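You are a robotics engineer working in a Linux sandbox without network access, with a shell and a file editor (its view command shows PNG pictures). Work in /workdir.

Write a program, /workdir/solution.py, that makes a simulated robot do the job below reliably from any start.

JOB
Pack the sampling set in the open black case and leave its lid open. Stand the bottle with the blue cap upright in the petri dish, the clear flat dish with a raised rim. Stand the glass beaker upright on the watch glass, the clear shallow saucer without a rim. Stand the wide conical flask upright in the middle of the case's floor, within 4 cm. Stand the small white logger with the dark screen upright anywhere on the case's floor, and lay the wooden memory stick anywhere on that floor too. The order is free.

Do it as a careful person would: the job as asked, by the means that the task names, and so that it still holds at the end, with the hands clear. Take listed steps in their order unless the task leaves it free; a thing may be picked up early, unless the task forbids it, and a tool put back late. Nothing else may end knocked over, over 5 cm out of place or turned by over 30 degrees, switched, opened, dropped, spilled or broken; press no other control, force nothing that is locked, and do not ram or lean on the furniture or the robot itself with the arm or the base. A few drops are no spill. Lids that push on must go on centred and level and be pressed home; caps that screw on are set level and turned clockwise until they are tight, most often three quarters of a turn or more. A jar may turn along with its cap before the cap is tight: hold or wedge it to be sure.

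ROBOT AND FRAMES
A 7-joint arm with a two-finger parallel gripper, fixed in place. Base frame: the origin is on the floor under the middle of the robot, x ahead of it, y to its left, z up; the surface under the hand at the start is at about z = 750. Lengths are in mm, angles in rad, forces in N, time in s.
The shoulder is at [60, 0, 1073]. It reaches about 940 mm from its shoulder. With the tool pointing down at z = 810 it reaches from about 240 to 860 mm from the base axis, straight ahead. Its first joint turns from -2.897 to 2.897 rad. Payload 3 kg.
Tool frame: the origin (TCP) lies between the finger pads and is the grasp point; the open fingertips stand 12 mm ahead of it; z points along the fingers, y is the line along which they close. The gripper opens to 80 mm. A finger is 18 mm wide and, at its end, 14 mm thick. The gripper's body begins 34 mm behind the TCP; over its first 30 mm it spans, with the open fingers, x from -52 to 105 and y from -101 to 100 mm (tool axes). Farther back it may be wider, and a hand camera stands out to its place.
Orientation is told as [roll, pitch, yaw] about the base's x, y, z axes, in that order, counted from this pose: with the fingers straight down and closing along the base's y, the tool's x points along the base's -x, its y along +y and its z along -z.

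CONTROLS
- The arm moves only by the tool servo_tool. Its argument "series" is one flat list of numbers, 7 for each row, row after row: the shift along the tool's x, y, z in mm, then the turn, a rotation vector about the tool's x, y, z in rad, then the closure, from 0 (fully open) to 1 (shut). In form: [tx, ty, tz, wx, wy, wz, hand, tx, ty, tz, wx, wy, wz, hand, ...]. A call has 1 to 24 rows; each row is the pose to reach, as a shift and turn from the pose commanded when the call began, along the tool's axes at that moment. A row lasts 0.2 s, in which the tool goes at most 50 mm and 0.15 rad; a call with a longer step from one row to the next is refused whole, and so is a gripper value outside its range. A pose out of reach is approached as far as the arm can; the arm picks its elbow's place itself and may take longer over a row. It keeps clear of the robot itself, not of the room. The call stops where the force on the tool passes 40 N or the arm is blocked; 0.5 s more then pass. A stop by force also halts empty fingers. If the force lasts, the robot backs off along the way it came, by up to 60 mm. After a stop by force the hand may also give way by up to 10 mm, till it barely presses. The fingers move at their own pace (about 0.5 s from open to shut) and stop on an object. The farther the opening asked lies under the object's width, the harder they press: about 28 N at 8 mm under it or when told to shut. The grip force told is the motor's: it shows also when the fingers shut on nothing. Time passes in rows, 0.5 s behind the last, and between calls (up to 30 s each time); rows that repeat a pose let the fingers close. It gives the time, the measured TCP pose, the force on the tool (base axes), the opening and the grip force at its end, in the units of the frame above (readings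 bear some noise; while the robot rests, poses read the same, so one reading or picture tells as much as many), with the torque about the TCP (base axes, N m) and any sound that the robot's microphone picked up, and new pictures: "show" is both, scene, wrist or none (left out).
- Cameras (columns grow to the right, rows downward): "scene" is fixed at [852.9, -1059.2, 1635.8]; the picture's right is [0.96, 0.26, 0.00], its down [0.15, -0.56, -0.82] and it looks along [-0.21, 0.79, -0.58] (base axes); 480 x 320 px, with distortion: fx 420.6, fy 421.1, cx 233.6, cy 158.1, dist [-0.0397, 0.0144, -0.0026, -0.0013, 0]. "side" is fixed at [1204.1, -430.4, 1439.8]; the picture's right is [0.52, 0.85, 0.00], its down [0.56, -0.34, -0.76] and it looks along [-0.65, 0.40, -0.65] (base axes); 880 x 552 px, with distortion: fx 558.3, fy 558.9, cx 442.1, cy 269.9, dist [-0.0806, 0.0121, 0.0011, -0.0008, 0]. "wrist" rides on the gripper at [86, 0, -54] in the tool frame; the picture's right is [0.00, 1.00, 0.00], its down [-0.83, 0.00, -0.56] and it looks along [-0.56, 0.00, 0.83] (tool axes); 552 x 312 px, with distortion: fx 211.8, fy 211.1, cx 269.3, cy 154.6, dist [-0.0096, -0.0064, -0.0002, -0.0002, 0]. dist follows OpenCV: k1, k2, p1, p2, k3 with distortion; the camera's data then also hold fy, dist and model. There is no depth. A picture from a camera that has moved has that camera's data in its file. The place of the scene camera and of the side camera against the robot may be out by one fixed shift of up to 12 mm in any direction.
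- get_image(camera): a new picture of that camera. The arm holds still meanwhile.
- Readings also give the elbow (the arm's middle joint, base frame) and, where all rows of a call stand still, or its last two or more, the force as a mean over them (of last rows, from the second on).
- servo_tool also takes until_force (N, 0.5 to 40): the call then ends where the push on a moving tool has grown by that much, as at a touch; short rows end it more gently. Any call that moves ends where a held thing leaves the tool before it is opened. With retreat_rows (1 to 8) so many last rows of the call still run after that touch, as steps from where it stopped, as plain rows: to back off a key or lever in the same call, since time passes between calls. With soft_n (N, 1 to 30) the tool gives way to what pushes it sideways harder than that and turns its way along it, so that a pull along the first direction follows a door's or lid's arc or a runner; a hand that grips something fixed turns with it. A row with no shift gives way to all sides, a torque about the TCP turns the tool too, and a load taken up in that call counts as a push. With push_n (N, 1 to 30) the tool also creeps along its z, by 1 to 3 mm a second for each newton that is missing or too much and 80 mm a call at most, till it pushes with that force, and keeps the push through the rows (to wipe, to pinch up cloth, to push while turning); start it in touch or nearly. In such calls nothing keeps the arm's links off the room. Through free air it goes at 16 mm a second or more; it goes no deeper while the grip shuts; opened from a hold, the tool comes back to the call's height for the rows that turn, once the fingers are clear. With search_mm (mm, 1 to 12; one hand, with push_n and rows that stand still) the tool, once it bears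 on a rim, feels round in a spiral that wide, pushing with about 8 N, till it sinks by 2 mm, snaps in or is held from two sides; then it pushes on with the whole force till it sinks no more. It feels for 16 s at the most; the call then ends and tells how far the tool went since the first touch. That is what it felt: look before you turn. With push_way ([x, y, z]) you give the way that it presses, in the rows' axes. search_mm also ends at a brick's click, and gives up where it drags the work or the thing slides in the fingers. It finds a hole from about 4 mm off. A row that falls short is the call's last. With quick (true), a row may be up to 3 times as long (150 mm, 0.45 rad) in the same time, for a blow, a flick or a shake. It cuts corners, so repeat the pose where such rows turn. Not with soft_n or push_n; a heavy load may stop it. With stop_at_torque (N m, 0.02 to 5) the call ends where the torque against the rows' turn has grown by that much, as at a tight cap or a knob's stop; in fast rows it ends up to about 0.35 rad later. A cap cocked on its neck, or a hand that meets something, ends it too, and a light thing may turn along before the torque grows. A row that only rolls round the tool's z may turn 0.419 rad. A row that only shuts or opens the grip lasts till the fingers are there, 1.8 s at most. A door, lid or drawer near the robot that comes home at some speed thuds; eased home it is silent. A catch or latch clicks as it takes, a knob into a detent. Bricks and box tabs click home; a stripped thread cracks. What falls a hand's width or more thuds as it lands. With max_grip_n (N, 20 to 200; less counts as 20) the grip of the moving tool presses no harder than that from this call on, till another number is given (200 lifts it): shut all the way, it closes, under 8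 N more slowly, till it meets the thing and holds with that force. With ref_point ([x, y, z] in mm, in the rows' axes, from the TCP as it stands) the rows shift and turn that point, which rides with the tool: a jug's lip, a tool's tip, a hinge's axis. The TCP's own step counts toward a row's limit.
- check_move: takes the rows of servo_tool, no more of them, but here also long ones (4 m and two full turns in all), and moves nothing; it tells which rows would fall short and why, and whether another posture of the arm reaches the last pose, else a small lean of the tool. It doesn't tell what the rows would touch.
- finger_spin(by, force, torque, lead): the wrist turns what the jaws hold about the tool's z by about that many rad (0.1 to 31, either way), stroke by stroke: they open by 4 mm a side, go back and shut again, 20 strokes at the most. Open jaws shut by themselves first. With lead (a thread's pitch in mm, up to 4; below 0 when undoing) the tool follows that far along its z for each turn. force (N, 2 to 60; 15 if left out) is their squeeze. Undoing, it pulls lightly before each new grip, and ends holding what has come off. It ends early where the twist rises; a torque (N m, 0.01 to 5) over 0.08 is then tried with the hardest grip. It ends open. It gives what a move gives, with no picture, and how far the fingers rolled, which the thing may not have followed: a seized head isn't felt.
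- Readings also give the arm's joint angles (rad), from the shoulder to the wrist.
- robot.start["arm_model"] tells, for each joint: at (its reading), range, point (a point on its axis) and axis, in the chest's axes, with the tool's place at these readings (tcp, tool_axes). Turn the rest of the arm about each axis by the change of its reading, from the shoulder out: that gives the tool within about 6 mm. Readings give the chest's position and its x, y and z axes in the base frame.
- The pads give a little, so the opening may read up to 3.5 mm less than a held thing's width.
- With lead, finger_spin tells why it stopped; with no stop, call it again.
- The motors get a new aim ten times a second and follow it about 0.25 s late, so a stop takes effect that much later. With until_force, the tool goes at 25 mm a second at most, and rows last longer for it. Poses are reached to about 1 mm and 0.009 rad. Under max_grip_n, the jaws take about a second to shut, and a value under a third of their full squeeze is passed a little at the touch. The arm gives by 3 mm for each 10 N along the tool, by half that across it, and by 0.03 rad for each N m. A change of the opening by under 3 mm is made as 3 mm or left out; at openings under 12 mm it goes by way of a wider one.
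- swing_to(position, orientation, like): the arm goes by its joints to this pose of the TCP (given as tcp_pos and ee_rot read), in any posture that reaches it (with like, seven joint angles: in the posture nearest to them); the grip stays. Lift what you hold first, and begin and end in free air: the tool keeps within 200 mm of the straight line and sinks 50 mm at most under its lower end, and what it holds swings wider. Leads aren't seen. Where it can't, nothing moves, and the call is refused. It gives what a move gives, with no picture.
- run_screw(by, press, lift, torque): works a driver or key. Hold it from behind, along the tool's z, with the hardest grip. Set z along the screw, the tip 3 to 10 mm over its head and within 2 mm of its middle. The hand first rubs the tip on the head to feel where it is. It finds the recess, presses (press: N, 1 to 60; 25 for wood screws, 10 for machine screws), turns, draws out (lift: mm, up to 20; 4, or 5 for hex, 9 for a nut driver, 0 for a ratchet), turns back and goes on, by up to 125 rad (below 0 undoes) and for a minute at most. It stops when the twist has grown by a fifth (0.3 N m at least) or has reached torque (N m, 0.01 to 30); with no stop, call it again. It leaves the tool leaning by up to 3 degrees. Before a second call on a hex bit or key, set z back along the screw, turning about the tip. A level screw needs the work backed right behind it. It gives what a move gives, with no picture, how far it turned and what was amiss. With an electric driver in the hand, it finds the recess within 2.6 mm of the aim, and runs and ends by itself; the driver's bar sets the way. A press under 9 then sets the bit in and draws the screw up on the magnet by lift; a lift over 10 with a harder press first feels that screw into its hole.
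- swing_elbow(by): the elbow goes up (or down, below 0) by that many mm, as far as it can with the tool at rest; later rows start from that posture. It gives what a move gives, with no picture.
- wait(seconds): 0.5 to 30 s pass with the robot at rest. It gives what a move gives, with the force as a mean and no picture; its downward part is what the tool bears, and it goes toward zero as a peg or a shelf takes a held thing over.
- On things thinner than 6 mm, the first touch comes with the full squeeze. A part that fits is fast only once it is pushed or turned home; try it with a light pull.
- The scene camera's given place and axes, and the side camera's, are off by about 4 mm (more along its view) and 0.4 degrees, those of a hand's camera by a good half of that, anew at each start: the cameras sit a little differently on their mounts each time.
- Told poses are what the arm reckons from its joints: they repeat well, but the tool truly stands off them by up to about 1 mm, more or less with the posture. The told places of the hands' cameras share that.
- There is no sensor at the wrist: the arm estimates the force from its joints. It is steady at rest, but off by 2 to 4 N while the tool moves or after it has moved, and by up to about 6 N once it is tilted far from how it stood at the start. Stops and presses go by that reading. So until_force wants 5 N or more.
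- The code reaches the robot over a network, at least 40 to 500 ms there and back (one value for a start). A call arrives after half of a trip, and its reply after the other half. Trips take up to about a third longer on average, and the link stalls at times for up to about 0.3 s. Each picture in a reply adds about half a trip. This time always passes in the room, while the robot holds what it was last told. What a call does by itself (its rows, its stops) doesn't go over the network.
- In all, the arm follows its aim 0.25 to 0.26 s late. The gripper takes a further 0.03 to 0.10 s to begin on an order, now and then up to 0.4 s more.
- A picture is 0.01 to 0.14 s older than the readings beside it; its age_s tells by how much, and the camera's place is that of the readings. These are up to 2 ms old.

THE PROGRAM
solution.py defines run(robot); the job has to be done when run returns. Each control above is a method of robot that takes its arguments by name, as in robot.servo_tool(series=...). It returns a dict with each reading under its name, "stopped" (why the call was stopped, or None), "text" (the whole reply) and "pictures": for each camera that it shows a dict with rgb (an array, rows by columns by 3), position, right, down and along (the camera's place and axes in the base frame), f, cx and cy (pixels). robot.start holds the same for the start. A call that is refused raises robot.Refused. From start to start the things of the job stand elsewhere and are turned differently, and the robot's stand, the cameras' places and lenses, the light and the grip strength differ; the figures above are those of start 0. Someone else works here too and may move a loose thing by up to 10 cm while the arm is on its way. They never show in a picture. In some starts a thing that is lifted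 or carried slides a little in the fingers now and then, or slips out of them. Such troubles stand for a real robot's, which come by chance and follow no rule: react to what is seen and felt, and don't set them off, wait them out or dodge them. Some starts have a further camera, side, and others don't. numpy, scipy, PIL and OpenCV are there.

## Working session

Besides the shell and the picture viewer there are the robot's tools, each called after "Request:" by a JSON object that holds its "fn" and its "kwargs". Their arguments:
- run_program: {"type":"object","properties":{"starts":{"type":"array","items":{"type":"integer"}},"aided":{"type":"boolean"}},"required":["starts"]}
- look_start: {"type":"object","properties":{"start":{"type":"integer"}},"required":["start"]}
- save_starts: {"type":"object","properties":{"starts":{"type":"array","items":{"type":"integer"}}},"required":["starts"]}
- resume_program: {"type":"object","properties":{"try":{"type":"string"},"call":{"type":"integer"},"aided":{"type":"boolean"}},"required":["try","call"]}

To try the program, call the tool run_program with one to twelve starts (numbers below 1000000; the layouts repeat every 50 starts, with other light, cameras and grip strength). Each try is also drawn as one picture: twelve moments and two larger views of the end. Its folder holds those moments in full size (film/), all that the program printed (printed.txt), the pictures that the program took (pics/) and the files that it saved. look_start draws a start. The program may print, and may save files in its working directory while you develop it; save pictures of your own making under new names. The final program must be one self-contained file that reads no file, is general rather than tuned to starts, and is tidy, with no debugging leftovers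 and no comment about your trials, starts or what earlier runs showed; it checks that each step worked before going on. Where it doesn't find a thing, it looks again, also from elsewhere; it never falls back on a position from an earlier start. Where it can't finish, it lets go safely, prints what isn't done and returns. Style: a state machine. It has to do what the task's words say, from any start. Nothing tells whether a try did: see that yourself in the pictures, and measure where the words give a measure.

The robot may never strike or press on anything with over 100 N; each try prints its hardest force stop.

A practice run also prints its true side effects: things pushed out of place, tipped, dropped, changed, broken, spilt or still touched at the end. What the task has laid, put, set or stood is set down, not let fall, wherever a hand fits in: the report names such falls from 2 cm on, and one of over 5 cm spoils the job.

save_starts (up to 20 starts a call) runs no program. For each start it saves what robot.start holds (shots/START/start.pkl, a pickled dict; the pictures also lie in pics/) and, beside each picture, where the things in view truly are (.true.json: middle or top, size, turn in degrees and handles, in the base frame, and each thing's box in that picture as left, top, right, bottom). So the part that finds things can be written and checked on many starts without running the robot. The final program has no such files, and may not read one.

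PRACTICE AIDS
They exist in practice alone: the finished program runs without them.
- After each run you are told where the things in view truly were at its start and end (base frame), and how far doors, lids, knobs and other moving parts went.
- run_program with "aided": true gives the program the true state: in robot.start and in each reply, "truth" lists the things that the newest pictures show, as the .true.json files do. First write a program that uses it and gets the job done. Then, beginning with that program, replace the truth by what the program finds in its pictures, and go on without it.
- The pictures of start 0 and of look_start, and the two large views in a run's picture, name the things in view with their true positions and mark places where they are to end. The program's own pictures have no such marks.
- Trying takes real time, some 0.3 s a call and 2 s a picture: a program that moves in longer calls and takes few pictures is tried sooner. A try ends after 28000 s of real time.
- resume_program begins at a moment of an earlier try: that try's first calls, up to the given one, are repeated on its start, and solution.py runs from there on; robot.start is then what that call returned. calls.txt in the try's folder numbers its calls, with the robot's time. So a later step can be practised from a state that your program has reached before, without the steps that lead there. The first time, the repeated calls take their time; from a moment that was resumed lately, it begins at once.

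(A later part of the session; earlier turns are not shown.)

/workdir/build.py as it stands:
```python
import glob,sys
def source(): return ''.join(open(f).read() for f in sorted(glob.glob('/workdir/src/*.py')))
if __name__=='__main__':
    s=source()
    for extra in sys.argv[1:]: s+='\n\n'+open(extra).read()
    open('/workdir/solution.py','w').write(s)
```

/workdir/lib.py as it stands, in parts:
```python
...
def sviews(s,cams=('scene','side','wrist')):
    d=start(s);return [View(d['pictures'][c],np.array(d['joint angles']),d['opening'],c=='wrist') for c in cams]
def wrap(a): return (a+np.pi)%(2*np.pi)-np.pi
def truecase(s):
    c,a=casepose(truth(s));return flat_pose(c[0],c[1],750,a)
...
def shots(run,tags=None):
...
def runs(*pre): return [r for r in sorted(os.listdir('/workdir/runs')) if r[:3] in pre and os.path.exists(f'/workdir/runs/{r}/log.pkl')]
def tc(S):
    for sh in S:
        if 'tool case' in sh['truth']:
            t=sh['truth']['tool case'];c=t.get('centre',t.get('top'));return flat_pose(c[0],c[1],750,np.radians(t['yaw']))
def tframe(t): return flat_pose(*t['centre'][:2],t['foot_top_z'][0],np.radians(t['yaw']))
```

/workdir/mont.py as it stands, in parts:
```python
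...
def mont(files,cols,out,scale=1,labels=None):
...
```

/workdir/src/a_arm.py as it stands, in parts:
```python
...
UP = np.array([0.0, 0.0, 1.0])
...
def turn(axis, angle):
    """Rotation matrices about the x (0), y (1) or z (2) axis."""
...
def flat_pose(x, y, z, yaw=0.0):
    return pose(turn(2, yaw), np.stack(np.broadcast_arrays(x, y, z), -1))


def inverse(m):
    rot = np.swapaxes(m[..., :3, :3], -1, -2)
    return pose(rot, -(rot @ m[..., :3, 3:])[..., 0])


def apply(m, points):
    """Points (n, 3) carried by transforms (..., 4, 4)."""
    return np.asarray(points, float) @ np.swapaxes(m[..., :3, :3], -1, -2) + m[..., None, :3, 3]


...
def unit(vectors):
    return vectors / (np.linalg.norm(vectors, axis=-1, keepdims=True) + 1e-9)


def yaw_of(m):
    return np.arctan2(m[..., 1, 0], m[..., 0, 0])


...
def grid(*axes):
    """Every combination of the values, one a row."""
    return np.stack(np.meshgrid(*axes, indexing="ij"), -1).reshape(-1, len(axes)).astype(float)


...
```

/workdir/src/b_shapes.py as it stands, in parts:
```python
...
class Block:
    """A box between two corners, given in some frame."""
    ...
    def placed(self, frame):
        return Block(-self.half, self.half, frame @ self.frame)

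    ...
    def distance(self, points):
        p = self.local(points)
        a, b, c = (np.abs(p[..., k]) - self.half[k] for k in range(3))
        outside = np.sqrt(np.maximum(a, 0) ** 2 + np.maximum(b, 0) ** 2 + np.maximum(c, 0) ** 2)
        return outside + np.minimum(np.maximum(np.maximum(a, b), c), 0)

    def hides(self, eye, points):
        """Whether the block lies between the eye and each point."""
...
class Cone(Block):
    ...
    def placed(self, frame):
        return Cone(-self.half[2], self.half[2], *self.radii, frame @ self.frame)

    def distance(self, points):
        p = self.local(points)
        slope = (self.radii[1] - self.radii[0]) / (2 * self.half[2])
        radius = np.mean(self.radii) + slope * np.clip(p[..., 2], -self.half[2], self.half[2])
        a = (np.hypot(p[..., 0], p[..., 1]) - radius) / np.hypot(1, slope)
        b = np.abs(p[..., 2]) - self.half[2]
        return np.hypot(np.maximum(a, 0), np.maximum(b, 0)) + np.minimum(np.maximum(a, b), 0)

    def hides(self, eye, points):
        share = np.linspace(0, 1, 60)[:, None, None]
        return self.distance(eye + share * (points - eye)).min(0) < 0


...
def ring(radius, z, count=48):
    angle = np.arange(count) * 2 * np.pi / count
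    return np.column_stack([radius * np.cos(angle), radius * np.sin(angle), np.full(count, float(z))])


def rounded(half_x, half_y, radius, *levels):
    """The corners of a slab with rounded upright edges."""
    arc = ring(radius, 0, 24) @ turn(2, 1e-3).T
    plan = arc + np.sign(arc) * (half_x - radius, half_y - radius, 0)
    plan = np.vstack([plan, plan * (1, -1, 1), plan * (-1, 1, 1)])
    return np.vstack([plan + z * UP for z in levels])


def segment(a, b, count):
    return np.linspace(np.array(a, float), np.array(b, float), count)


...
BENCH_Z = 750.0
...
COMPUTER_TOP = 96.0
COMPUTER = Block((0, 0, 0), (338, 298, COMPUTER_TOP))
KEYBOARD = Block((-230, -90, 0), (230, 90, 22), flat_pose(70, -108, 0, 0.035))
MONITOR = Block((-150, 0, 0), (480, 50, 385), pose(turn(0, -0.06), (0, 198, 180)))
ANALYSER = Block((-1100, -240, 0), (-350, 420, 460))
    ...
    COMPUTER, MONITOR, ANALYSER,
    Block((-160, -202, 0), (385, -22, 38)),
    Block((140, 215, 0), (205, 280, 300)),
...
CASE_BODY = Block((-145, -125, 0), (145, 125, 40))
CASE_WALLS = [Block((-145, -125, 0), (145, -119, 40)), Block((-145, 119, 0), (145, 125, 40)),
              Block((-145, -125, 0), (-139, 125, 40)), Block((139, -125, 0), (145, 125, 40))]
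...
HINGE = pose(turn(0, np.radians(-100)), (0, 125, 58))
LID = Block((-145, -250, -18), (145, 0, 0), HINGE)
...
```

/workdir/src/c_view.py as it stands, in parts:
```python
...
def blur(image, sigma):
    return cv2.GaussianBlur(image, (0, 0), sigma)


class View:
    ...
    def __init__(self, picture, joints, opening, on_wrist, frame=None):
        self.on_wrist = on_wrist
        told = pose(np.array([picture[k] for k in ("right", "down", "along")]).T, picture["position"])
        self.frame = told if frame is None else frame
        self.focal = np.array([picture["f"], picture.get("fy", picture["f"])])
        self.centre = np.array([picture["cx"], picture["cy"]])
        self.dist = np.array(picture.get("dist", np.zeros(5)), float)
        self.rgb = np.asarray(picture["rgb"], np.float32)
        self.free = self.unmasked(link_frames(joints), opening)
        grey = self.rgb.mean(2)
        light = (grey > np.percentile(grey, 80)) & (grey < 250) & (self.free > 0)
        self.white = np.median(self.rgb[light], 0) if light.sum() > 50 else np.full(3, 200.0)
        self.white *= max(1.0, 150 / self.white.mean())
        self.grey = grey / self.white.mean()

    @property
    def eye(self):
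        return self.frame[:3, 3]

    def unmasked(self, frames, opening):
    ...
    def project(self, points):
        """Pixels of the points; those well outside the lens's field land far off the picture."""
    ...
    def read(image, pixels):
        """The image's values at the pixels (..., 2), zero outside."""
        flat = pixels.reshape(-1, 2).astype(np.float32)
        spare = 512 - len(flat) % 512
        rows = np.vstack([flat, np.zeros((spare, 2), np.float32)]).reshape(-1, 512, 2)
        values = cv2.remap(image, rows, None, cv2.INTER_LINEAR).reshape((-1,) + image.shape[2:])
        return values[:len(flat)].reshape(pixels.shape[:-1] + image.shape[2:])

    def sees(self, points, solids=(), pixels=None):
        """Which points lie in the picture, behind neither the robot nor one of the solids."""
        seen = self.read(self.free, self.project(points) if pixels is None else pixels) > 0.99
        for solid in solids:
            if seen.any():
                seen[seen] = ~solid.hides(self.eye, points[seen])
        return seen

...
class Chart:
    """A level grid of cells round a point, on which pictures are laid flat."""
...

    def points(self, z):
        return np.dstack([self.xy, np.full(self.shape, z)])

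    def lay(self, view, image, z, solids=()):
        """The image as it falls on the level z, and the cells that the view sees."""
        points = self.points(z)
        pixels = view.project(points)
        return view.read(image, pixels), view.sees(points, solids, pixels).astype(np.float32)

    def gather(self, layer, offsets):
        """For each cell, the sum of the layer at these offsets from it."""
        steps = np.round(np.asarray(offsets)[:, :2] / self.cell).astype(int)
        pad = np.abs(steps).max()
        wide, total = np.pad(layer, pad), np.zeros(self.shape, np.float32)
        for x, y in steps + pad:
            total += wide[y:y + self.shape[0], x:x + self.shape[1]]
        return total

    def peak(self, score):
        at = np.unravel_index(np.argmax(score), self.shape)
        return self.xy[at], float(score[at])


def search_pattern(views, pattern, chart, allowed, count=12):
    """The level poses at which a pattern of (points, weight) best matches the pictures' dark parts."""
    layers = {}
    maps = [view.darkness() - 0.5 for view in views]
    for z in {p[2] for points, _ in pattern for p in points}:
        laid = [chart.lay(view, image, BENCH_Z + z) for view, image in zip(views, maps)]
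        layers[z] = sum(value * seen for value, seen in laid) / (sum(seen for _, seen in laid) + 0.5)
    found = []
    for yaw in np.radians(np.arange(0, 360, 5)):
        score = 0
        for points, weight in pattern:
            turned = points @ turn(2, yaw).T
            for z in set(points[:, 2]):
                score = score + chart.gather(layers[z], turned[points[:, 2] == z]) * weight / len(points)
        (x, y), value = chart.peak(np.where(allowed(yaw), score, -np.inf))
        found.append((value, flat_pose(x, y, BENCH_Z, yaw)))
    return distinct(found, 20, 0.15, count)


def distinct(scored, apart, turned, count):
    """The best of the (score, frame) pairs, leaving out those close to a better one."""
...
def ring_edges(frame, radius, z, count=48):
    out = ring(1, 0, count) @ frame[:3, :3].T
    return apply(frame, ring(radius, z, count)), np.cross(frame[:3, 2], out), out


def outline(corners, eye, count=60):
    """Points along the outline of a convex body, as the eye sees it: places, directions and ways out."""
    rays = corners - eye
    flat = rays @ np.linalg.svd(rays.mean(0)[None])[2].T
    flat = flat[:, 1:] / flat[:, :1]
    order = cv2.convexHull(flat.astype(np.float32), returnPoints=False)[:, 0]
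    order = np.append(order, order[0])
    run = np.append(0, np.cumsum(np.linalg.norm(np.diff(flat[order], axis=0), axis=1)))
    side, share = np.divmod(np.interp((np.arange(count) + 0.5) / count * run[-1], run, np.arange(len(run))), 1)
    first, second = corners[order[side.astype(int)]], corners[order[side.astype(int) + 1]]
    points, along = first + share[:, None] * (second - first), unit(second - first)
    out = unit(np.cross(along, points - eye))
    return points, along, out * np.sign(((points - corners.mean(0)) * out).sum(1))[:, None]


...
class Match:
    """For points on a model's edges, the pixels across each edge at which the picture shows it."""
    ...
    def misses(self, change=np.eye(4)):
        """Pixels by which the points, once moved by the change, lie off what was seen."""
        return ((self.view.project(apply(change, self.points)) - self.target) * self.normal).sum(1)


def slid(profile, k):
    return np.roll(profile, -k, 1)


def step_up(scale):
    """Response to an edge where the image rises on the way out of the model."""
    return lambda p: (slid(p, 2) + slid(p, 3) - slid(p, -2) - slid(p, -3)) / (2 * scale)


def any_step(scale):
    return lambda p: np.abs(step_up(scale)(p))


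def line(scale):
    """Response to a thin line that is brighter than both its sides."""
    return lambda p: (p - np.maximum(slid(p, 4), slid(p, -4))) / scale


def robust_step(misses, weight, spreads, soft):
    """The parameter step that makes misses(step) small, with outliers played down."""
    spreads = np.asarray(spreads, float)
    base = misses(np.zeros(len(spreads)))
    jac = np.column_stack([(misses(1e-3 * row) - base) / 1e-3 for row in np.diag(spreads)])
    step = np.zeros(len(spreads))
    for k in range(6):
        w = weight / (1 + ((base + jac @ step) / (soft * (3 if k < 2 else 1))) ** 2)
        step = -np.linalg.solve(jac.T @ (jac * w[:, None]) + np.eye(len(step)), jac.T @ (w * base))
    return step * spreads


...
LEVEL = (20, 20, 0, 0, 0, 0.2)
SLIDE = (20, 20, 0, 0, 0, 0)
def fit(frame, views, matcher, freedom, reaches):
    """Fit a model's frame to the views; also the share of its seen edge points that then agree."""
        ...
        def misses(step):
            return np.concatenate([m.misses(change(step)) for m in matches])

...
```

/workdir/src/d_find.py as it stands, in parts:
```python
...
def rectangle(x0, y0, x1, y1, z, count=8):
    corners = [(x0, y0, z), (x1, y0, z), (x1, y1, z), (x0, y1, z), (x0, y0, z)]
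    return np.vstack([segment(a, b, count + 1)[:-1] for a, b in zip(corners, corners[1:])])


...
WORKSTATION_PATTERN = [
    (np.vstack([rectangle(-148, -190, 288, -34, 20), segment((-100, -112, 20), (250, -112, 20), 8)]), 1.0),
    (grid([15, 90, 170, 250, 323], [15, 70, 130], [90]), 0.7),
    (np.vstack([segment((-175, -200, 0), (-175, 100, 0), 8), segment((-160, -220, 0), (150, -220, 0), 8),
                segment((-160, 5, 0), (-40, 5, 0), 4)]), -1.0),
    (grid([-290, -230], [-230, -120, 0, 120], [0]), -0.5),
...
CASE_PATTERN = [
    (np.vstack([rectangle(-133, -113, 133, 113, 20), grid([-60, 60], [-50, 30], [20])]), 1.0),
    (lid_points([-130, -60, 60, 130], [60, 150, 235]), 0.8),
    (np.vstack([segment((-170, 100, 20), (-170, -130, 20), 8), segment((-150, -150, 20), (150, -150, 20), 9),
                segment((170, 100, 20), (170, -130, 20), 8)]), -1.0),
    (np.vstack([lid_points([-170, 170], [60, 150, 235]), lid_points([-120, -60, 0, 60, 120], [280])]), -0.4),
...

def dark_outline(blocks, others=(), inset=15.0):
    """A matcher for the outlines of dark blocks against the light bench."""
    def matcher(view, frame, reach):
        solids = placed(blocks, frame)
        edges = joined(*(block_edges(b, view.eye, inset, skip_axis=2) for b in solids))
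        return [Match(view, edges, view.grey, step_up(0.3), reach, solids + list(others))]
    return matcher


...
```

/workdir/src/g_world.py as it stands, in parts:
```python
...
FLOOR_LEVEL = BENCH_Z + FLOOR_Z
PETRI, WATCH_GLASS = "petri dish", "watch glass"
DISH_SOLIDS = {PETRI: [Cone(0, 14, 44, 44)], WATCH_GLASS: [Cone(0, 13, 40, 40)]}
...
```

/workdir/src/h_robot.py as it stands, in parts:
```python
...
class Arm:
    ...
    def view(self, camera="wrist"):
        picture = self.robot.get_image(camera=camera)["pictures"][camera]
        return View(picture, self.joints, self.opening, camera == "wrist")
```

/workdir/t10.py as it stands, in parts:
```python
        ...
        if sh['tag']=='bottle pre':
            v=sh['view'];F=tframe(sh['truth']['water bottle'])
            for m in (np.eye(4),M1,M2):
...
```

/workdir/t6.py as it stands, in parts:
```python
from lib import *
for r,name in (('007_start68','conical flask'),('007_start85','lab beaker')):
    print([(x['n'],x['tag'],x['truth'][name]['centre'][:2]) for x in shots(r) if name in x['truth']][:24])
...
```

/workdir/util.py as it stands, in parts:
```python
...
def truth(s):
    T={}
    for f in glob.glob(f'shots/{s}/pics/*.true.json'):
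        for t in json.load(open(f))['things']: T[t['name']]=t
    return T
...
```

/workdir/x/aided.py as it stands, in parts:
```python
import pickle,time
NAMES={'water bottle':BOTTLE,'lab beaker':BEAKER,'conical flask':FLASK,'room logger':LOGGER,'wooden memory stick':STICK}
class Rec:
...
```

View /workdir/v/a.png

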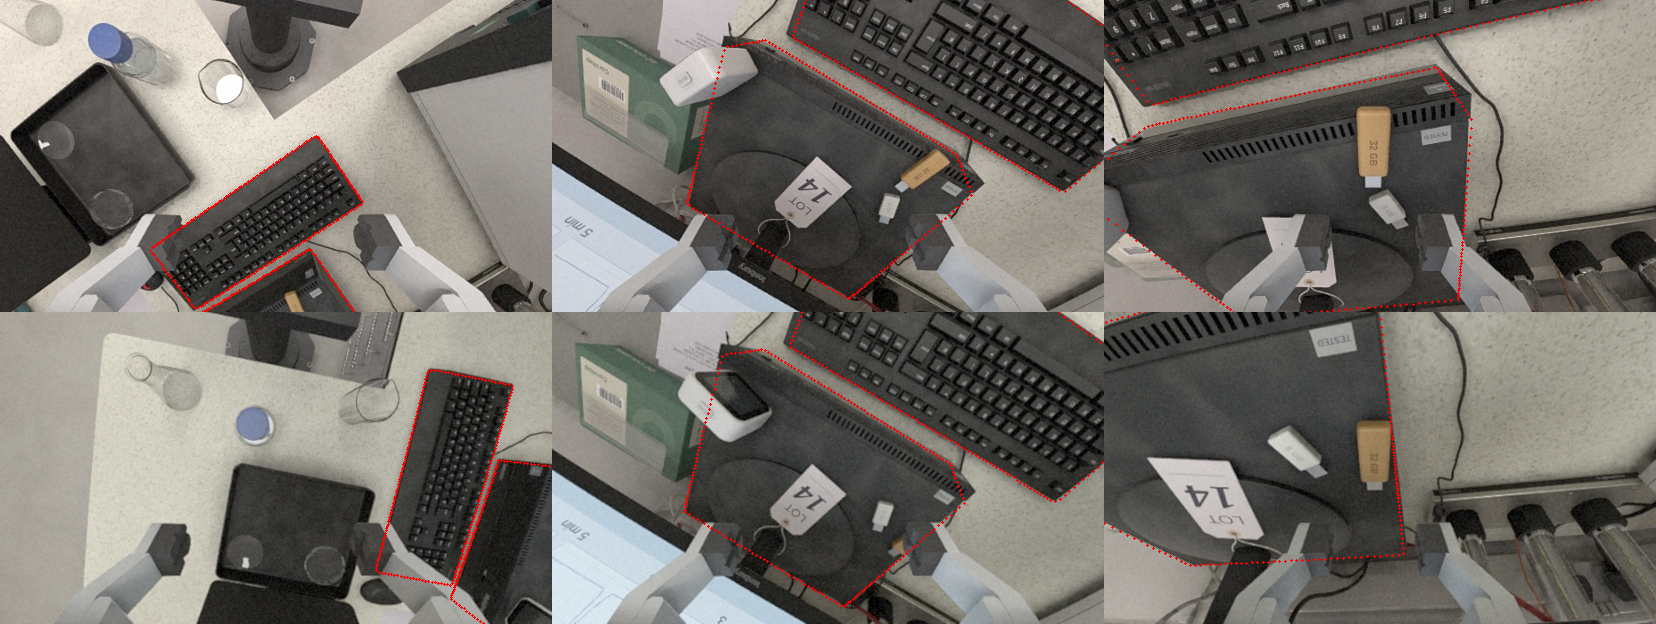

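```bash
cd /workdir && python - <<'E'
s=open('src/c_view.py').read()
s=s.replace('''        self.grey = grey / self.white.mean()
''','''        self.grey = grey / self.white.mean()
        self.tone = np.sqrt(self.grey + 0.02)
        red, green, blue = np.moveaxis(blur(self.rgb, 0.6) / self.white.astype(np.float32), 2, 0)
        self.blue = (blue - np.maximum(red, green)) / (blue + 0.08)
        self.wood = np.minimum(red - blue, 2.5 * np.minimum(green - blue, red - green)) / (red + 0.08)
''')
s=s.replace('''        self.white *= max(1.0, 150 / self.white.mean())
''','''        self.white = (self.white * max(1.0, 150 / self.white.mean())).astype(np.float32)
''').replace("/ self.white.astype(np.float32), 2, 0)","/ self.white, 2, 0)")
old=s[s.index('    def points(self, z):'):s.index('    def lay(')]
s=s.replace(old,'''    def points(self, z):
        return np.dstack([self.xy, np.broadcast_to(z, self.shape)])

''')
old=s[s.index('    def gather('):s.index('def search_pattern')]
s=s.replace(old,'''    def shifts(self, layer, offsets):
        """For each offset, the layer's values at that offset from every cell."""
        steps = np.round(np.asarray(offsets)[:, :2] / self.cell).astype(int)
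        pad = np.abs(steps).max()
        wide = np.pad(layer, pad)
        return [wide[y:y + self.shape[0], x:x + self.shape[1]] for x, y in steps + pad]

    def peaks(self, score, count=1, apart=0.0):
        """The cells and values of the highest scores, each that far from the better ones."""
        found = []
        for _ in range(count):
            at = np.unravel_index(np.argmax(score), self.shape)
            if score[at] > 0 or not found:
                found.append((at, float(score[at])))
                score = np.where(np.abs(self.xy - self.xy[at]).max(-1) < apart, 0, score) if count > 1 else score
        return found


''')
s=s.replace("chart.gather(layers[z], turned[points[:, 2] == z])","sum(chart.shifts(layers[z], turned[points[:, 2] == z]))")
s=s.replace('''        (x, y), value = chart.peak(np.where(allowed(yaw), score, -np.inf))
        found.append((value, flat_pose(x, y, BENCH_Z, yaw)))''','''        for at, value in chart.peaks(np.where(allowed(yaw), score, -np.inf)):
            found.append((value, flat_pose(*chart.xy[at], BENCH_Z, yaw)))''')
s=s.replace('''    flat = flat[:, 1:] / flat[:, :1]
''','''    if np.ptp(np.sign(flat[:, 0])) or np.abs(flat[:, 0]).min() < 10:
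        return np.zeros((3, 0, 3))
    flat = flat[:, 1:] / flat[:, :1]
''')
s=s.replace('''def any_step(scale):''','''def step_down(scale):
    return step_up(-scale)


def any_step(scale):''')
old=s[s.index('def line(scale)'):s.index('def robust_step')]
s=s.replace(old,'''def ridge(inner, middle, outer):
    """By how much the middle is darker or lighter than both its sides."""
    return np.maximum(np.minimum(inner, outer) - middle, middle - np.maximum(inner, outer))


def line(scale):
    """Response to a thin line."""
    return lambda p: ridge(slid(p, -5), (slid(p, -1) + p + slid(p, 1)) / 3, slid(p, 5)) / scale


''')
open('src/c_view.py','w').write(s)

s=open('src/b_shapes.py').read()
s=s.replace("KEYBOARD = Block((-230, -90, 0), (230, 90, 22), flat_pose(70, -108, 0, 0.035))","KEYBOARD = Block((-223, -87, 0), (223, 87, 22), flat_pose(74, -119, 0, 0.025))")
s=s.replace("Block((-160, -202, 0), (385, -22, 38)),","Block((-155, -212, 0), (303, -25, 28)),\n    Block((300, -202, 0), (400, -22, 38)),")
open('src/b_shapes.py','w').write(s)

s=open('src/d_find.py').read()
old=s[s.index('def dark_outline'):]
new='''WORKSTATION_HULLS = [grid([0, 336], [-2, 293], [4, COMPUTER_TOP]),
                     apply(KEYBOARD.frame, np.vstack([grid([-223, 223], [-87], [-8, -3]), grid([-223, 223], [87], [-8, 6])]))]
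CASE_HULLS = [rounded(144, 124.5, 12.5, 10, 39), apply(HINGE, rounded(144, 124.5, 12.5, -17, -3) - (0, 125, 0))]


def dark_outline(hulls, blocks, others=()):
    """A matcher for the outlines of dark bodies, which fill the blocks, against the light bench."""
    def matcher(view, frame, reach):
        return [Match(view, outline(apply(frame, hull), view.eye, 80), view.grey, step_up(0.3), reach,
                      placed(blocks[:k] + blocks[k + 1:], frame) + list(others)) for k, hull in enumerate(hulls)]
    return matcher


def best_dark_fit(views, guesses, matcher):
    """Of the scored guesses, the one that fits best: its frame and its share of agreeing edges."""
    fits = [(score, *fit(frame, views, matcher, LEVEL, (10, 6, 4))) for score, frame in guesses]
    return max(fits, key=lambda f: 0.5 * f[0] + f[2])[1:]


def find_workstation(views):
    chart = Chart((450, 0), 950, 12)

    def faces_robot(yaw):
        robot = -chart.xy @ turn(2, yaw)[:2, :2]
        return (robot[..., 1] < -350) & (np.linalg.norm(robot, axis=-1) < 1000)

    guesses = search_pattern(views, WORKSTATION_PATTERN, chart, faces_robot)
    return best_dark_fit(views, guesses, dark_outline(WORKSTATION_HULLS, [COMPUTER, KEYBOARD]))


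def find_case(views, workstation):
    chart = Chart((450, 0), 900, 10)
    cells = chart.points(BENCH_Z + 10)
    room = np.min([s.distance(cells) for s in placed([KEYBOARD, COMPUTER, ANALYSER], workstation)], 0)
    allowed = (room > 110) & (np.abs(np.hypot(cells[..., 0], cells[..., 1]) - 650) < 300)
    guesses = search_pattern(views, CASE_PATTERN, chart, lambda yaw: allowed)
    return best_dark_fit(views, guesses, dark_outline(CASE_HULLS, [CASE_BODY, LID]))
'''
s=s.replace(old,new)
s=s.replace("rectangle(-148, -190, 288, -34, 20), segment((-100, -112, 20), (250, -112, 20), 8)","rectangle(-138, -195, 286, -44, 20), segment((-100, -119, 20), (250, -119, 20), 8)").replace("segment((-160, -220, 0), (150, -220, 0), 8)","segment((-160, -230, 0), (150, -225, 0), 8)")
open('src/d_find.py','w').write(s)
E
cat >> lib.py <<'E'
def alltruth(s):
    T={}
    for k in (s%50,s%50+50):
        if os.path.exists(f'/workdir/shots/{k}'): T={**truth(k),**T}
    return T
def truews(s,T=None):
    T={**alltruth(s),**(T or {})}
    if 'space key' in T:
        k=np.array(T['space key']['centre']);a=0 if k[1]>400 else -np.pi/4
        return flat_pose(*(k-turn(2,a)@[355-360,424-582,0])[:2],750,a)
E
cat > t1.py <<'E'
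from lib import *
WS=pickle.load(open('ws_scene,side,wrist.pkl','rb'))
for s in range(int(sys.argv[1]),60,2):
    V=sviews(s,['scene','wrist']);w,a=find_workstation(V);c,b=find_case(V,w)
    W=truews(s);W=WS[s] if W is None else W;e=inverse(W)@w;f=inverse(truecase(s))@c
    print(s,'ws',e[:2,3].round(),np.degrees(yaw_of(e)).round(1),round(a,2),'case',f[:2,3].round(),np.degrees(yaw_of(f)).round(1),round(b,2),flush=True)
E
export OMP_NUM_THREADS=1 OPENBLAS_NUM_THREADS=1; time (python t1.py 0 > v/o0 & python t1.py 1 > v/o1; wait); cat v/o0 v/o1 | sort -n | tr -d '[]' | awk '{printf "%s |", $0; if(NR%2==0) print ""}'
```

```text
0 ws -8. -2. -0.3 0.32 case -7.  3. 0.2 0.44 |1 ws -1. -3. 0.2 0.47 case 13.  1. 0.3 0.51 |
2 ws -2. -1. 0.1 0.64 case -1.  1. -0.0 0.57 |3 ws -5. -1. -0.3 0.5 case  4. 11. 0.2 0.52 |
4 ws  1. -3. 0.6 0.61 case  2. -3. 0.5 0.63 |5 ws -11.  -2. 2.0 0.47 case 5. 9. 1.4 0.52 |
6 ws -1.  2. 0.2 0.58 case -10.  10. -0.0 0.52 |7 ws  1. -1. -0.1 0.46 case -11.   4. 0.4 0.53 |
8 ws -2.  0. 0.2 0.45 case -2. -3. -0.0 0.62 |9 ws  2. -3. 0.4 0.73 case  3. -1. -0.0 0.7 |
10 ws  3. -4. 1.6 0.35 case -1.  1. 0.2 0.56 |11 ws   3. -13. 0.0 0.32 case -13.   0. -0.2 0.48 |
12 ws -1.  3. 0.3 0.7 case  1. -3. 0.0 0.73 |13 ws -1. -3. 0.5 0.74 case  1. -5. 0.3 0.73 |
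14 ws -6.  2. -0.1 0.62 case -2. -5. 0.0 0.57 |15 ws  0. -1. 0.4 0.57 case  2. -1. -0.0 0.48 |
16 ws -0.  1. 0.2 0.53 case -2.  3. 0.5 0.35 |17 ws 9. 0. -0.0 0.68 case  2. -1. 2.1 0.33 |
18 ws  4. -2. 0.5 0.4 case -3. -3. 0.5 0.53 |19 ws  3. -6. -0.1 0.36 case -12.  11. -0.6 0.48 |
20 ws -2. -5. 0.2 0.66 case 4. 9. 0.7 0.71 |21 ws 3. 0. 0.1 0.6 case -2.  3. -0.2 0.54 |
22 ws  2. -6. -0.1 0.39 case 1. 1. 0.9 0.4 |23 ws  4. -0. 0.3 0.54 case -2.  0. -0.5 0.61 |
24 ws  0. -3. -0.0 0.43 case -10.   4. -1.1 0.5 |25 ws -17.   1. -0.2 0.55 case -2.  6. -2.2 0.36 |
26 ws  0. -1. 0.3 0.65 case 1. 2. -0.1 0.47 |27 ws -1. -7. 0.2 0.4 case  3. -6. 0.8 0.41 |
28 ws -15.  -8. 1.5 0.35 case -2.  3. -0.2 0.32 |29 ws 14. -0. -0.1 0.41 case  -0. -12. -0.1 0.53 |
30 ws 3. 1. 0.4 0.41 case -1. -9. 1.3 0.43 |31 ws -1. -2. 0.3 0.54 case 0. 3. 0.2 0.63 |
32 ws  3. -3. 0.5 0.7 case 3. 1. -0.2 0.66 |33 ws  1. -5. 0.1 0.55 case 18.  4. -0.3 0.6 |
34 ws 4. 3. 0.3 0.58 case -4. -1. 0.5 0.51 |35 ws -0. -8. 1.6 0.46 case -0.  6. -2.6 0.39 |
36 ws  2. -3. 0.5 0.69 case -5.  2. -2.0 0.45 |37 ws -4. -1. 0.2 0.51 case 1. 2. -0.8 0.75 |
38 ws  2. -2. -0.1 0.6 case 3. 4. -0.2 0.56 |39 ws  1. -5. -0.2 0.6 case  2. 14. 0.4 0.52 |
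40 ws  5. -7. 0.4 0.54 case  3. -2. 0.1 0.69 |41 ws -13.  -7. 0.9 0.61 case 3. 4. -0.6 0.41 |
42 ws 0. 1. 0.2 0.57 case  1. -1. -0.1 0.54 |43 ws 20. -4. 0.0 0.48 case  -5. -15. 0.1 0.44 |
44 ws 4. 1. -0.2 0.42 case  14. -12. 0.6 0.47 |45 ws -13.   0. 1.4 0.28 case -30.  17. -87.5 0.24 |
46 ws -3.  0. 0.5 0.66 case 2. 0. -0.2 0.61 |47 ws  22. 107. 8.9 0.16 case -2. -2. 0.7 0.61 |
48 ws -1. -2. -0.1 0.47 case   5. -12. -0.1 0.51 |49 ws -1. -5. 0.9 0.56 case -4. -2. 1.1 0.57 |
50 ws -16.  -1. 0.9 0.37 case -4. -1. -0.1 0.53 |51 ws 1. 2. -0.2 0.67 case -0.  5. 1.1 0.49 |
52 ws 0. 0. -0.6 0.51 case -2.  2. -0.3 0.79 |53 ws -0. -5. -0.3 0.5 case 5. 2. -0.3 0.4 |
54 ws 2. 3. 0.0 0.73 case -1.  2. 0.1 0.62 |55 ws 1. 2. 0.1 0.62 case -2. 12. -2.3 0.44 |
56 ws -1.  4. 0.1 0.6 case -5. -5. -0.0 0.69 |57 ws 16.  6. 0.8 0.3 case -2.  9. -0.6 0.47 |
58 ws 12. -3. -0.2 0.53 case -0.  1. -0.8 0.52 |59 ws -10.  -2. 0.4 0.57 case -0. -7. -0.4 0.57 |
real	0m19.244s
user	0m37.637s
sys	0m0.271s
```

```bash
cd /workdir && cat > src/d_looks.py <<'E'


# ---------------------------------------------------------------- how the things look

def body(corners, count=48):
    return lambda frame, eye: outline(apply(frame, corners), eye, count)


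def hoop(radius, z, count=48):
    return lambda frame, eye: ring_edges(frame, radius, z, count)


def front(corners, count=32):
    """The outline of a face that shows only from the frame's -y."""
    def edges(frame, eye):
        facing = unit(frame[:3, 3] - eye) @ frame[:3, 1] > 0.25
        return outline(apply(frame, corners), eye, count) if facing else np.zeros((3, 0, 3))
    return edges


def patch_clue(layer, low, high, z, radius):
    """Where a patch of that radius, z over the ground, is high in one of the view's layers."""
    def clue(view, chart, ground, solids):
        flat, seen = chart.lay(view, np.clip((getattr(view, layer) - low) / (high - low), 0, 1), ground + z, solids)
        sigma = radius / 2 / chart.cell
        return blur(flat, sigma) - 0.6 * blur(flat, 3 * sigma), seen
    return clue


def ring_clue(radius, z, contrast, scale):
    """Where a ring of that radius, z over the ground, stands out by some contrast across it."""
    def clue(view, chart, ground, solids):
        fine = chart.cell * view.focal[0] / max(view.eye[2] - np.median(ground) - z, 60)
        flat, seen = chart.lay(view, blur(view.tone, 0.45 * fine + 0.1), ground + z, solids)
        seen = cv2.erode(seen, np.ones((5, 5)))
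        bands = [chart.shifts(flat, ring(radius + step, 0, 32)) for step in (-4, 0, 4)]
        masks = chart.shifts(seen, ring(radius, 0, 32))
        total = sum(np.clip(contrast(*band) / scale, 0, 1) * mask for *band, mask in zip(*bands, masks))
        return blur(total / (sum(masks) + 4), 0.7), sum(masks) / 32
    return clue


class Looks:
    """A clue to where a thing may be, the turns worth trying, and its parts: edges, layer and response."""

    def __init__(self, clue, turns, least, *parts):
        self.clue, self.least, self.parts = clue, least, parts
        self.yaws = np.arange(turns) * 2 * np.pi / turns
        self.freedom = LEVEL if turns > 1 else SLIDE

    def matcher(self, solids=()):
        return lambda view, frame, reach: [
            Match(view, shape(frame, view.eye), getattr(view, layer), response, reach, solids)
            for shape, layer, response in self.parts]

    def refit(self, frame, views, solids=(), reaches=(5, 3)):
        return fit(frame, views, self.matcher(solids), self.freedom, reaches)

    def search(self, views, chart, ground, allowed, solids=(), count=4):
        """The frame on the ground's allowed cells that fits the views best, and how well."""
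        clues = [self.clue(view, chart, ground, solids) for view in views]
        score = sum(value * seen for value, seen in clues) / (sum(seen for _, seen in clues) + 0.5)
        solids = [s for s in solids if any(s.hides(v.eye, chart.points(ground + 9)[::8, ::8]).any() for v in views)]
        fits = [self.refit(flat_pose(*chart.xy[at], ground[at], yaw), views, solids, (5, 3) if len(self.yaws) == 1 else (9, 6))
                for at, _ in chart.peaks(score * allowed, count, 18) for yaw in self.yaws]
        fits = [self.refit(frame, views, solids) for _, frame in distinct([f[::-1] for f in fits], 3, 0.1, 3)]
        return max(fits, key=lambda f: f[1])


def lathe(*rings):
    return np.vstack([ring(radius, z) for radius, z in rings])


def upright_slab(half_x, half_z, radius, z, *ys):
    return rounded(half_x, half_z, radius, *ys)[:, [0, 2, 1]] + z * UP
E
cat > t8.py <<'E'
from lib import *
TN={'bottle':'water bottle','beaker':'lab beaker','flask':'conical flask','logger':'room logger','stick':'wooden memory stick','white':'white memory stick','petri':'petri dish','watch':'watch glass'}
def mk(name,p):
    if name=='bottle': return Looks(None,1,0,(body(lathe((p[0],p[1]),(p[2],p[3]))),'blue',step_down(.25)))
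    if name=='beaker': return Looks(None,1,0,(hoop(p[0],p[1]),'tone',line(.1)))
    if name=='flask': return Looks(None,1,0,(hoop(p[0],p[1],32),'tone',line(.07)))
    if name=='beakerfoot': return Looks(None,1,0,(body(lathe((p[0],p[1]),(p[2],88))),'tone',any_step(.05)))
    if name=='flaskfoot': return Looks(None,1,0,(body(lathe((p[0],p[1]),(p[2],p[3]),(p[4],100))),'tone',any_step(.05)))
    if name=='logger': return Looks(None,2,0,(body(upright_slab(p[0],p[1],p[2],p[3],-p[4],p[4])),'tone',step_down(.15)),(front(upright_slab(p[5],p[6],p[7],p[3],-14)),'tone',step_up(.2)))
    if name=='stick': return Looks(None,2,0,(body(rounded(p[0],p[1],3,p[2],p[3])+(0,p[4],0)),'wood',step_down(.25)))
    if name=='white': return Looks(None,2,0,(body(rounded(p[0],p[1],3,p[2],p[3])+(0,p[4],0)),'tone',step_down(.2)))
    if name=='petri': return Looks(None,1,0,(body(lathe((p[0],p[1]),(p[2],p[3]))),'tone',step_down(.03)),(hoop(p[4],p[5]),'tone',line(.04)))
    if name=='watch': return Looks(None,1,0,(hoop(p[0],p[1]),'tone',step_down(.03)))
P0=dict(bottle=[23.3,117,23.3,141],beaker=[34.5,94],flask=[16.5,144],beakerfoot=[34,2,34],flaskfoot=[40,2,42,10,19],logger=[34,38,14,38,13,31,35,11],stick=[10.5,26,1,9,6],white=[9.5,16.5,1,7,6],petri=[44,1,44,14,43.5,14],watch=[40,11])
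RS=[(r,shots(r,['case','bench','pc','pre'])) for r in runs('006','007')]
for name in sys.argv[1:]:
    tn=TN[name.replace('foot','')];D=[]
    for run,S in RS:
        C=tc(S)
        if tn not in S[-1]['all']: continue
        for sh in S:
            if tn in sh['truth']:
                t=sh['truth'][tn];F=tframe(t) if 'foot_top_z' in t else None
                if name in('petri','watch'):
                    F=flat_pose(*t['centre'][:2],754)
                    if sh['tag']!='case': continue
                elif abs(F[2,3]-750)>1 and abs(F[2,3]-846)>1: continue
                if np.linalg.norm(sh['view'].eye-F[:3,3])<480 and sh['view'].sees(F[None,:3,3]+5*UP,placed([LID],C))[0]: D.append((sh['view'],F,placed([LID]+CASE_WALLS,C)))
    def ev(p):
        L=mk(name,p);A=[]
        for v,F,so in D:
            ms=L.matcher(so)(v,F,5);A.append(sum((m.weight/(1+(m.misses()/1.2)**2)).sum() for m in ms)/(10+sum(len(m.weight) for m in ms)))
        return np.mean(A)
    p=np.array(P0[name],float)
    if name in('stick','white'):
        q=p*[1,1,1,1,-1]
        if ev(q)>ev(p): p=q
    if name=='logger':
        a=ev(p);D2=D;D=[(v,F@flat_pose(0,0,0,np.pi),so) for v,F,so in D];b=ev(p);print('flip',a,b)
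        if a>b: D=D2
    best=ev(p)
    for it in range(3):
        for k in range(len(p)):
            for sg in (1,-1):
                while True:
                    q=p.copy();q[k]+=sg*1./(it+1);sc=ev(q)
                    if sc>best: p,best=q,sc
                    else: break
    L=mk(name,p);E=[]
    for v,F,so in D:
        f,a=L.refit(F,[v],so);E.append([np.linalg.norm((f-F)[:2,3]),abs(np.degrees(wrap(yaw_of(f)-yaw_of(F)))),a])
    print(name,len(D),p,round(best,2),'err',np.percentile(E,[10,50,90,100],axis=0).T.round(2).tolist(),flush=True)
E
export OMP_NUM_THREADS=1 OPENBLAS_NUM_THREADS=1; time (python t8.py bottle beaker flask beakerfoot flaskfoot > v/o0 2>&1 & python t8.py logger stick white petri watch > v/o1 2>&1; wait); cat v/o0 v/o1
```

```text
bottle 42 [ 23.3  116.    23.3  141.33] 0.45 err [[0.29, 0.83, 1.7, 5.0], [0.0, 0.0, 0.0, 0.0], [0.36, 0.61, 0.73, 0.8]]
beaker 27 [34.5 94. ] 0.4 err [[0.93, 1.98, 3.2, 5.18], [0.0, 0.0, 0.0, 0.0], [0.44, 0.59, 0.73, 0.82]]
flask 25 [ 16.   142.33] 0.37 err [[0.0, 0.69, 3.04, 7.4], [0.0, 0.0, 0.0, 0.0], [0.0, 0.55, 0.74, 0.76]]
beakerfoot 27 [33.33  0.5  35.5 ] 0.37 err [[0.71, 2.16, 4.44, 9.03], [0.0, 0.0, 0.0, 0.0], [0.4, 0.52, 0.66, 0.77]]
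flaskfoot 25 [41.67 -0.33 41.    8.5  19.  ] 0.48 err [[0.37, 0.88, 2.75, 4.45], [0.0, 0.0, 0.0, 0.0], [0.49, 0.61, 0.75, 0.77]]
flip 0.5224412024203858 0.4442977474691145
logger 28 [34.   37.17 11.83 38.   13.5  30.   34.    9.5 ] 0.57 err [[0.33, 1.01, 1.87, 2.82], [0.1, 0.26, 0.74, 1.07], [0.66, 0.77, 0.83, 0.83]]
stick 24 [11.5  26.5   1.67  9.5  -6.5 ] 0.64 err [[0.33, 0.68, 1.67, 2.41], [0.1, 0.26, 0.68, 0.81], [0.74, 0.82, 0.83, 0.83]]
white 25 [ 9.5 16.5  1.5  7.  -6. ] 0.6 err [[0.4, 1.08, 2.05, 2.91], [0.07, 0.31, 0.72, 0.89], [0.7, 0.77, 0.8, 0.82]]
petri 39 [44.5   1.5  43.5  14.33 46.    9.67] 0.51 err [[0.38, 1.18, 2.53, 3.81], [0.0, 0.0, 0.0, 0.0], [0.49, 0.6, 0.64, 0.66]]
watch 39 [40.   11.17] 0.6 err [[0.44, 0.98, 2.76, 5.34], [0.0, 0.0, 0.0, 0.0], [0.31, 0.79, 0.83, 0.83]]
real	0m12.201s
user	0m16.850s
sys	0m2.113s
```

```bash
cd /workdir && cat >> src/d_looks.py <<'E'


def spout_yaw(frame, views):
    """The way in which the beaker's rim bulges."""
    bulge = np.zeros(72)
    for view in views:
        circles = np.array([apply(frame, ring(radius, 94, 72)) for radius in (30.7, 34.5, 38.3, 42)])
        tone = view.read(blur(view.tone, 0.6), view.project(circles))
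        inner, outer = (np.clip(ridge(*tone[k:k + 3]) / 0.15, -0.3, 1) for k in (0, 1))
        seen = view.sees(circles[2])
        if seen.any():
            bulge += seen * (outer - inner - np.median((outer - inner)[seen])) / np.linalg.norm(view.eye - circles[1, 0]) ** 2
    return yaw_of(frame) + np.radians(5 * np.argmax(sum(np.roll(bulge, k) for k in (-2, -1, 0, 0, 1, 2))))


def lighter_inside(inner, middle, outer):
    return np.maximum(inner, middle) - outer


BOTTLE_LOOKS = Looks(patch_clue("blue", 0.15, 0.35, 135, 22), 1, 0.3,
                     (body(lathe((23.3, 116), (23.3, 141.3))), "blue", step_down(0.2)))
BEAKER_LOOKS = Looks(ring_clue(34.5, 94, ridge, 0.07), 1, 0.3, (hoop(34.5, 94), "tone", line(0.08)),
                     (body(lathe((33.5, 0.5), (35.3, 88)), 24), "tone", any_step(0.06)))
FLASK_LOOKS = Looks(ring_clue(16.2, 143, ridge, 0.06), 1, 0.3, (hoop(16.2, 143, 32), "tone", line(0.06)),
                    (body(lathe((41.5, 0), (41.2, 8.5), (19, 100)), 32), "tone", any_step(0.05)))
LOGGER_LOOKS = Looks(patch_clue("tone", 0.55, 0.8, 74, 14), 12, 0.45,
                     (body(upright_slab(34, 37.3, 12, 38, -13.5, 13.5)), "tone", step_down(0.15)),
                     (front(upright_slab(30, 34, 9.5, 38, -14)), "tone", step_up(0.2)))
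STICK_LOOKS = Looks(patch_clue("wood", 0.15, 0.35, 8, 12), 12, 0.4,
                    (body(rounded(11, 26.3, 3, 1.5, 9.5) - (0, 6.3, 0), 40), "wood", step_down(0.2)),
                    (body(grid([-6, 6], [20, 32], [3, 7]), 10), "tone", step_down(0.15)))
WHITE_STICK_LOOKS = Looks(patch_clue("tone", 0.55, 0.8, 7, 10), 12, 0.55,
                          (body(rounded(9.5, 16.5, 3, 1.5, 7) - (0, 6, 0), 36), "tone", step_down(0.2)),
                          (body(grid([-6, 6], [10.5, 22.5], [2, 6]), 10), "tone", step_down(0.15)))
PETRI_LOOKS = Looks(ring_clue(44, 10, lighter_inside, 0.03), 1, 0.25,
                    (body(lathe((44.3, 1.5), (44, 14))), "tone", step_down(0.03)), (hoop(43.5, 13), "tone", line(0.03)))
WATCH_GLASS_LOOKS = Looks(ring_clue(38.5, 11, lighter_inside, 0.03), 1, 0.25, (hoop(40, 11.2), "tone", step_down(0.03)))
E
cat > t8.py <<'E'
from lib import *
TN={'bottle':'water bottle','beaker':'lab beaker','flask':'conical flask','logger':'room logger','stick':'wooden memory stick','white':'white memory stick','petri':'petri dish','watch':'watch glass'}
LK=dict(bottle=BOTTLE_LOOKS,beaker=BEAKER_LOOKS,flask=FLASK_LOOKS,logger=LOGGER_LOOKS,stick=STICK_LOOKS,white=WHITE_STICK_LOOKS,petri=PETRI_LOOKS,watch=WATCH_GLASS_LOOKS)
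def ground(chart,W,C):
    z=np.full(chart.shape,750.)
    for b,top in ((KEYBOARD.placed(W),774),(COMPUTER.placed(W),846),(CASE_BODY.placed(C),754)): z[b.distance(chart.points(760))<3]=top
    return z
for run in runs('006','007')[int(sys.argv[1])::2]:
    S=shots(run,['start','case','bench','pc']);C=tc(S);T=S[-1]['all']
    V=[s['view'] for s in S if s['cam']=='wrist'];W,a=find_workstation(V)
    so=placed([LID]+CASE_WALLS,C)+placed([COMPUTER,MONITOR],W);o=f'{run[-2:]} ws{a:.2f}';found={}
    for name,L in LK.items():
        t0=time.time()
        if name in('petri','watch'): chart=Chart(C[:2,3],180,1.5);lv=754;VV=V[-3:]
        elif name in('bottle','beaker','flask'): chart=Chart(apply(W,[(180,-500,0)])[0],520,2);lv=750;VV=V[:3]
        else: chart=Chart(apply(W,[(170,120,0)])[0],230,2);lv=846;VV=[s['view'] for s in S if s['tag']=='pc']
        g=ground(chart,W,C);al=g==lv
        for n,f in found.items():
            if n!='stick' and name!='watch': al&=np.linalg.norm(chart.xy-f[:2,3],axis=-1)>(65 if lv==750 else 25)
        if name=='white': al&=np.linalg.norm(chart.xy-found['stick'][:2,3],axis=-1)>15
        f,a=L.search(VV,chart,g,al,so);found[name]=f
        if TN[name] not in T: o+=f' |{name[:3]} ? {a:.2f}';continue
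        t=T[TN[name]];F=flat_pose(*t['centre'][:2],0,np.radians(t['yaw']));e=inverse(F)@f
        al&=np.linalg.norm(chart.xy-f[:2,3],axis=-1)>30;f2,b=L.search(VV,chart,g,al,so)
        if np.linalg.norm((f2-f)[:2,3])<15: b=0
        y=spout_yaw(f,VV)-yaw_of(F) if name=='beaker' else yaw_of(e)
        o+=f' |{name[:3]} {e[0,3]:.0f},{e[1,3]:.0f}'+(f',{np.degrees(wrap(y)):.0f}°' if name in('beaker','logger','stick','white') else '')+f' {a:.2f}/{b:.2f}'.replace('0.','.')
        if run[-2:]=='10': o+=f' {(time.time()-t0)/2:.1f}s'
    print(o,flush=True)
E
export OMP_NUM_THREADS=1 OPENBLAS_NUM_THREADS=1; time (python t8.py 0 > v/o0 2>&1 & python t8.py 1 > v/o1 2>&1; wait); cat v/o0 v/o1
```

```text
10 ws0.64 |bot -0,-0 .78/.34 0.6s |bea 0,-0,-157° .69/.31 0.7s |fla -2,1 .77/.27 0.7s |log 8,93,88° .37/.67 0.3s |sti 1,-1,2° .72/.28 0.3s |whi -1,2,0° .69/.40 0.3s |pet -1,1 .52/.29 0.3s |wat -0,1 .89/.35 0.2s
t8 ws0.60 |bot -0,-1 .85/.13 |bea 0,-1,-150° .68/.28 |fla -0,-0 .75/.29 |log 1,1,-0° .71/.42 |sti 1,-1,4° .56/.22 |whi -1,1,-0° .73/.47 |pet -2,0 .47/.35 |wat -0,0 .90/.45
52 ws0.58 |bot 1,0 .66/.10 |bea 1,1,-173° .72/.40 |fla -1,1 .80/.40 |log -16,-14,94° .37/.33 |sti 1,-1,-1° .75/.00 |whi -1,2,-0° .73/.51 |pet 1,2 .62/.28 |wat 1,0 .91/.39
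57 ws0.58 |bot 1,1 .91/.13 |bea 1,1,-180° .81/.37 |fla 0,1 .77/.31 |log 7,-1,-1° .33/.33 |sti 1,-1,-0° .80/.37 |whi -1,1,0° .75/.55 |pet -1,0 .33/.26 |wat 1,0 .82/.26
68 ws0.42 |bot -1,2 .81/.23 |bea 2,2,-62° .78/.30 |fla -1,-3 .81/.36 |log -1,0,0° .80/.46 |sti 1,-0,-1° .80/.00 |whi -2,1,-0° .72/.47 |pet -1,1 .57/.24 |wat -7,186 .46/.29
79 ws0.60 |bot -0,-0 .81/.00 |bea 2,-0,79° .78/.24 |fla -1,1 .78/.28 |log 111,2,99° .34/.33 |sti -0,-1,0° .75/.00 |whi -1,-0,0° .72/.60 |pet -1,-0 .63/.25 |wat 1,-1 .82/.46
86 ws0.36 |bot 0,-2 .75/.39 |bea 4,1,175° .84/.51 |fla -0,1 .75/.34 |log -1,-1,-1° .83/.46 |sti 0,-2,-1° .72/.36 |whi 1,0,-0° .64/.48 |pet -2,1 .52/.26 |wat -1,-0 .84/.46
t3 ws0.70 |bot 0,0 .89/.50 |bea 1,0,-177° .70/.24 |fla 1,0 .81/.42 |log -26,156,25° .43/.22 |sti -0,-1,0° .75/.24 |whi -1,-0,0° .72/.61 |pet -1,0 .52/.35 |wat -0,-0 .92/.44
50 ws0.41 |bot 0,-1 .87/.35 |bea 0,-1,-178° .88/.32 |fla 1,0 .83/.47 |log -1,1,1° .83/.31 |sti -1,-1,-0° .74/.47 |whi 0,0,-0° .70/.50 |pet -1,-1 .60/.22 |wat 9,180 .44/.26
55 ws0.54 |bot 1,-2 .85/.00 |bea 1,-2,178° .73/.30 |fla -3,0 .74/.29 |log 247,-27,0° .43/.42 |sti 1,-1,-1° .77/.00 |whi 1,-1,-0° .72/.50 |pet -2,1 .58/.26 |wat -1,0 .91/.43
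67 ws0.47 |bot 1,0 .88/.34 |bea 3,0,172° .83/.31 |fla 0,-0 .77/.35 |log 122,-79,-107° .43/.29 |sti 1,-1,1° .63/.20 |whi -0,2,-0° .70/.57 |pet -1,2 .58/.29 |wat -0,1 .90/.38
75 ws0.61 |bot -1,-0 .76/.00 |bea 2,-0,-179° .80/.27 |fla 526,-129 .41/.80 |log 1,1,0° .80/.42 |sti 0,-0,-1° .78/.39 |whi -0,1,-0° .72/.58 |pet -2,1 .57/.28 |wat 1,1 .84/.42
85 ws0.48 |bot -1,1 .76/.34 |bea 2,-2,-180° .71/.46 |fla 2,1 .72/.38 |log -0,-0,-1° .83/.42 |sti 1,-0,0° .70/.00 |whi 0,2,-0° .70/.48 |pet -1,1 .49/.31 |wat 1,-0 .92/.41
real	0m46.294s
user	1m24.856s
sys	0m0.954s
```

```bash
cd /workdir && cat > t9.py <<'E'
from lib import *
ims=[]
for run in ['007_start50','007_start67','007_start85']:
    for sh in shots(run,['case']):
        v=sh['view'];g=blur(np.log(v.grey+.04),1.0);gx=cv2.Sobel(g,-1,1,0)/8;gy=cv2.Sobel(g,-1,0,1)/8
        ims.append(cv2.cvtColor(np.clip(np.hypot(gx,gy)/.06*255,0,255).astype(np.uint8),cv2.COLOR_GRAY2BGR))
mont(ims,3,'v/a.png',1)
for run in runs('006','007'):
    S=shots(run,['case']);C=tc(S);o=run[-2:]
    for n,t in S[-1]['all'].items():
        if 'black box' in n:
            l=apply(inverse(C),[t['centre']])[0];o+=f"| {t['name'][-3:]} {l[0]:4.0f},{l[1]:4.0f},{l[2]:3.0f} y{np.degrees(wrap(np.radians(t['yaw'])-yaw_of(C))):4.0f} t{t['tilt']:3.0f} z{t['foot_top_z'][0]-750:.0f}-{t['foot_top_z'][1]-750:.0f}"
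    print(o)
E
python t9.py
```

```text
10| box  -48, 153, 42 y   0 t 90 z2-83| lid  -48, 164, 43 y   0 t 90 z0-87
t3| box  -48, 153, 42 y   0 t 90 z2-83| lid  -49, 165, 43 y   0 t 90 z0-87
t8| box  -48, 152, 42 y   0 t 90 z2-83| lid  -48, 164, 43 y   0 t 90 z0-87
50| box   83,   5, 51 y -93 t 83 z4-98| lid   94,   3, 54 y -93 t 83 z4-103
52| lid   53, -54, 39 y 175 t  0 z25-53| box   54, -55, 27 y 175 t  0 z4-50
55| box   60, -79, 46 y 177 t 84 z4-89| lid   59, -98, 48 y 175 t 90 z4-91
57| box  -59,  60, 64 y   5 t 80 z5-122| lid  -60,  79, 67 y   3 t 86 z6-127
67| lid   64, -47, 39 y-178 t  0 z25-53| box   65, -48, 27 y-178 t  0 z4-50
68| box  103,  -3, 51 y -95 t 85 z5-97| lid  119,  -4, 52 y -95 t 90 z4-100
75| box   59, -56, 63 y-180 t 82 z4-122| lid   59, -72, 65 y-180 t 87 z4-126
79| box   75, -55, 65 y-168 t 81 z4-126| lid   78, -74, 67 y-170 t 87 z4-130
85| box -127,-118, 82 y  97 t 84 z40-125| lid -143,-120, 84 y  97 t 90 z40-127
86| lid   60, -46, 39 y 174 t  0 z25-53| box   61, -46, 27 y 174 t  0 z4-50
```

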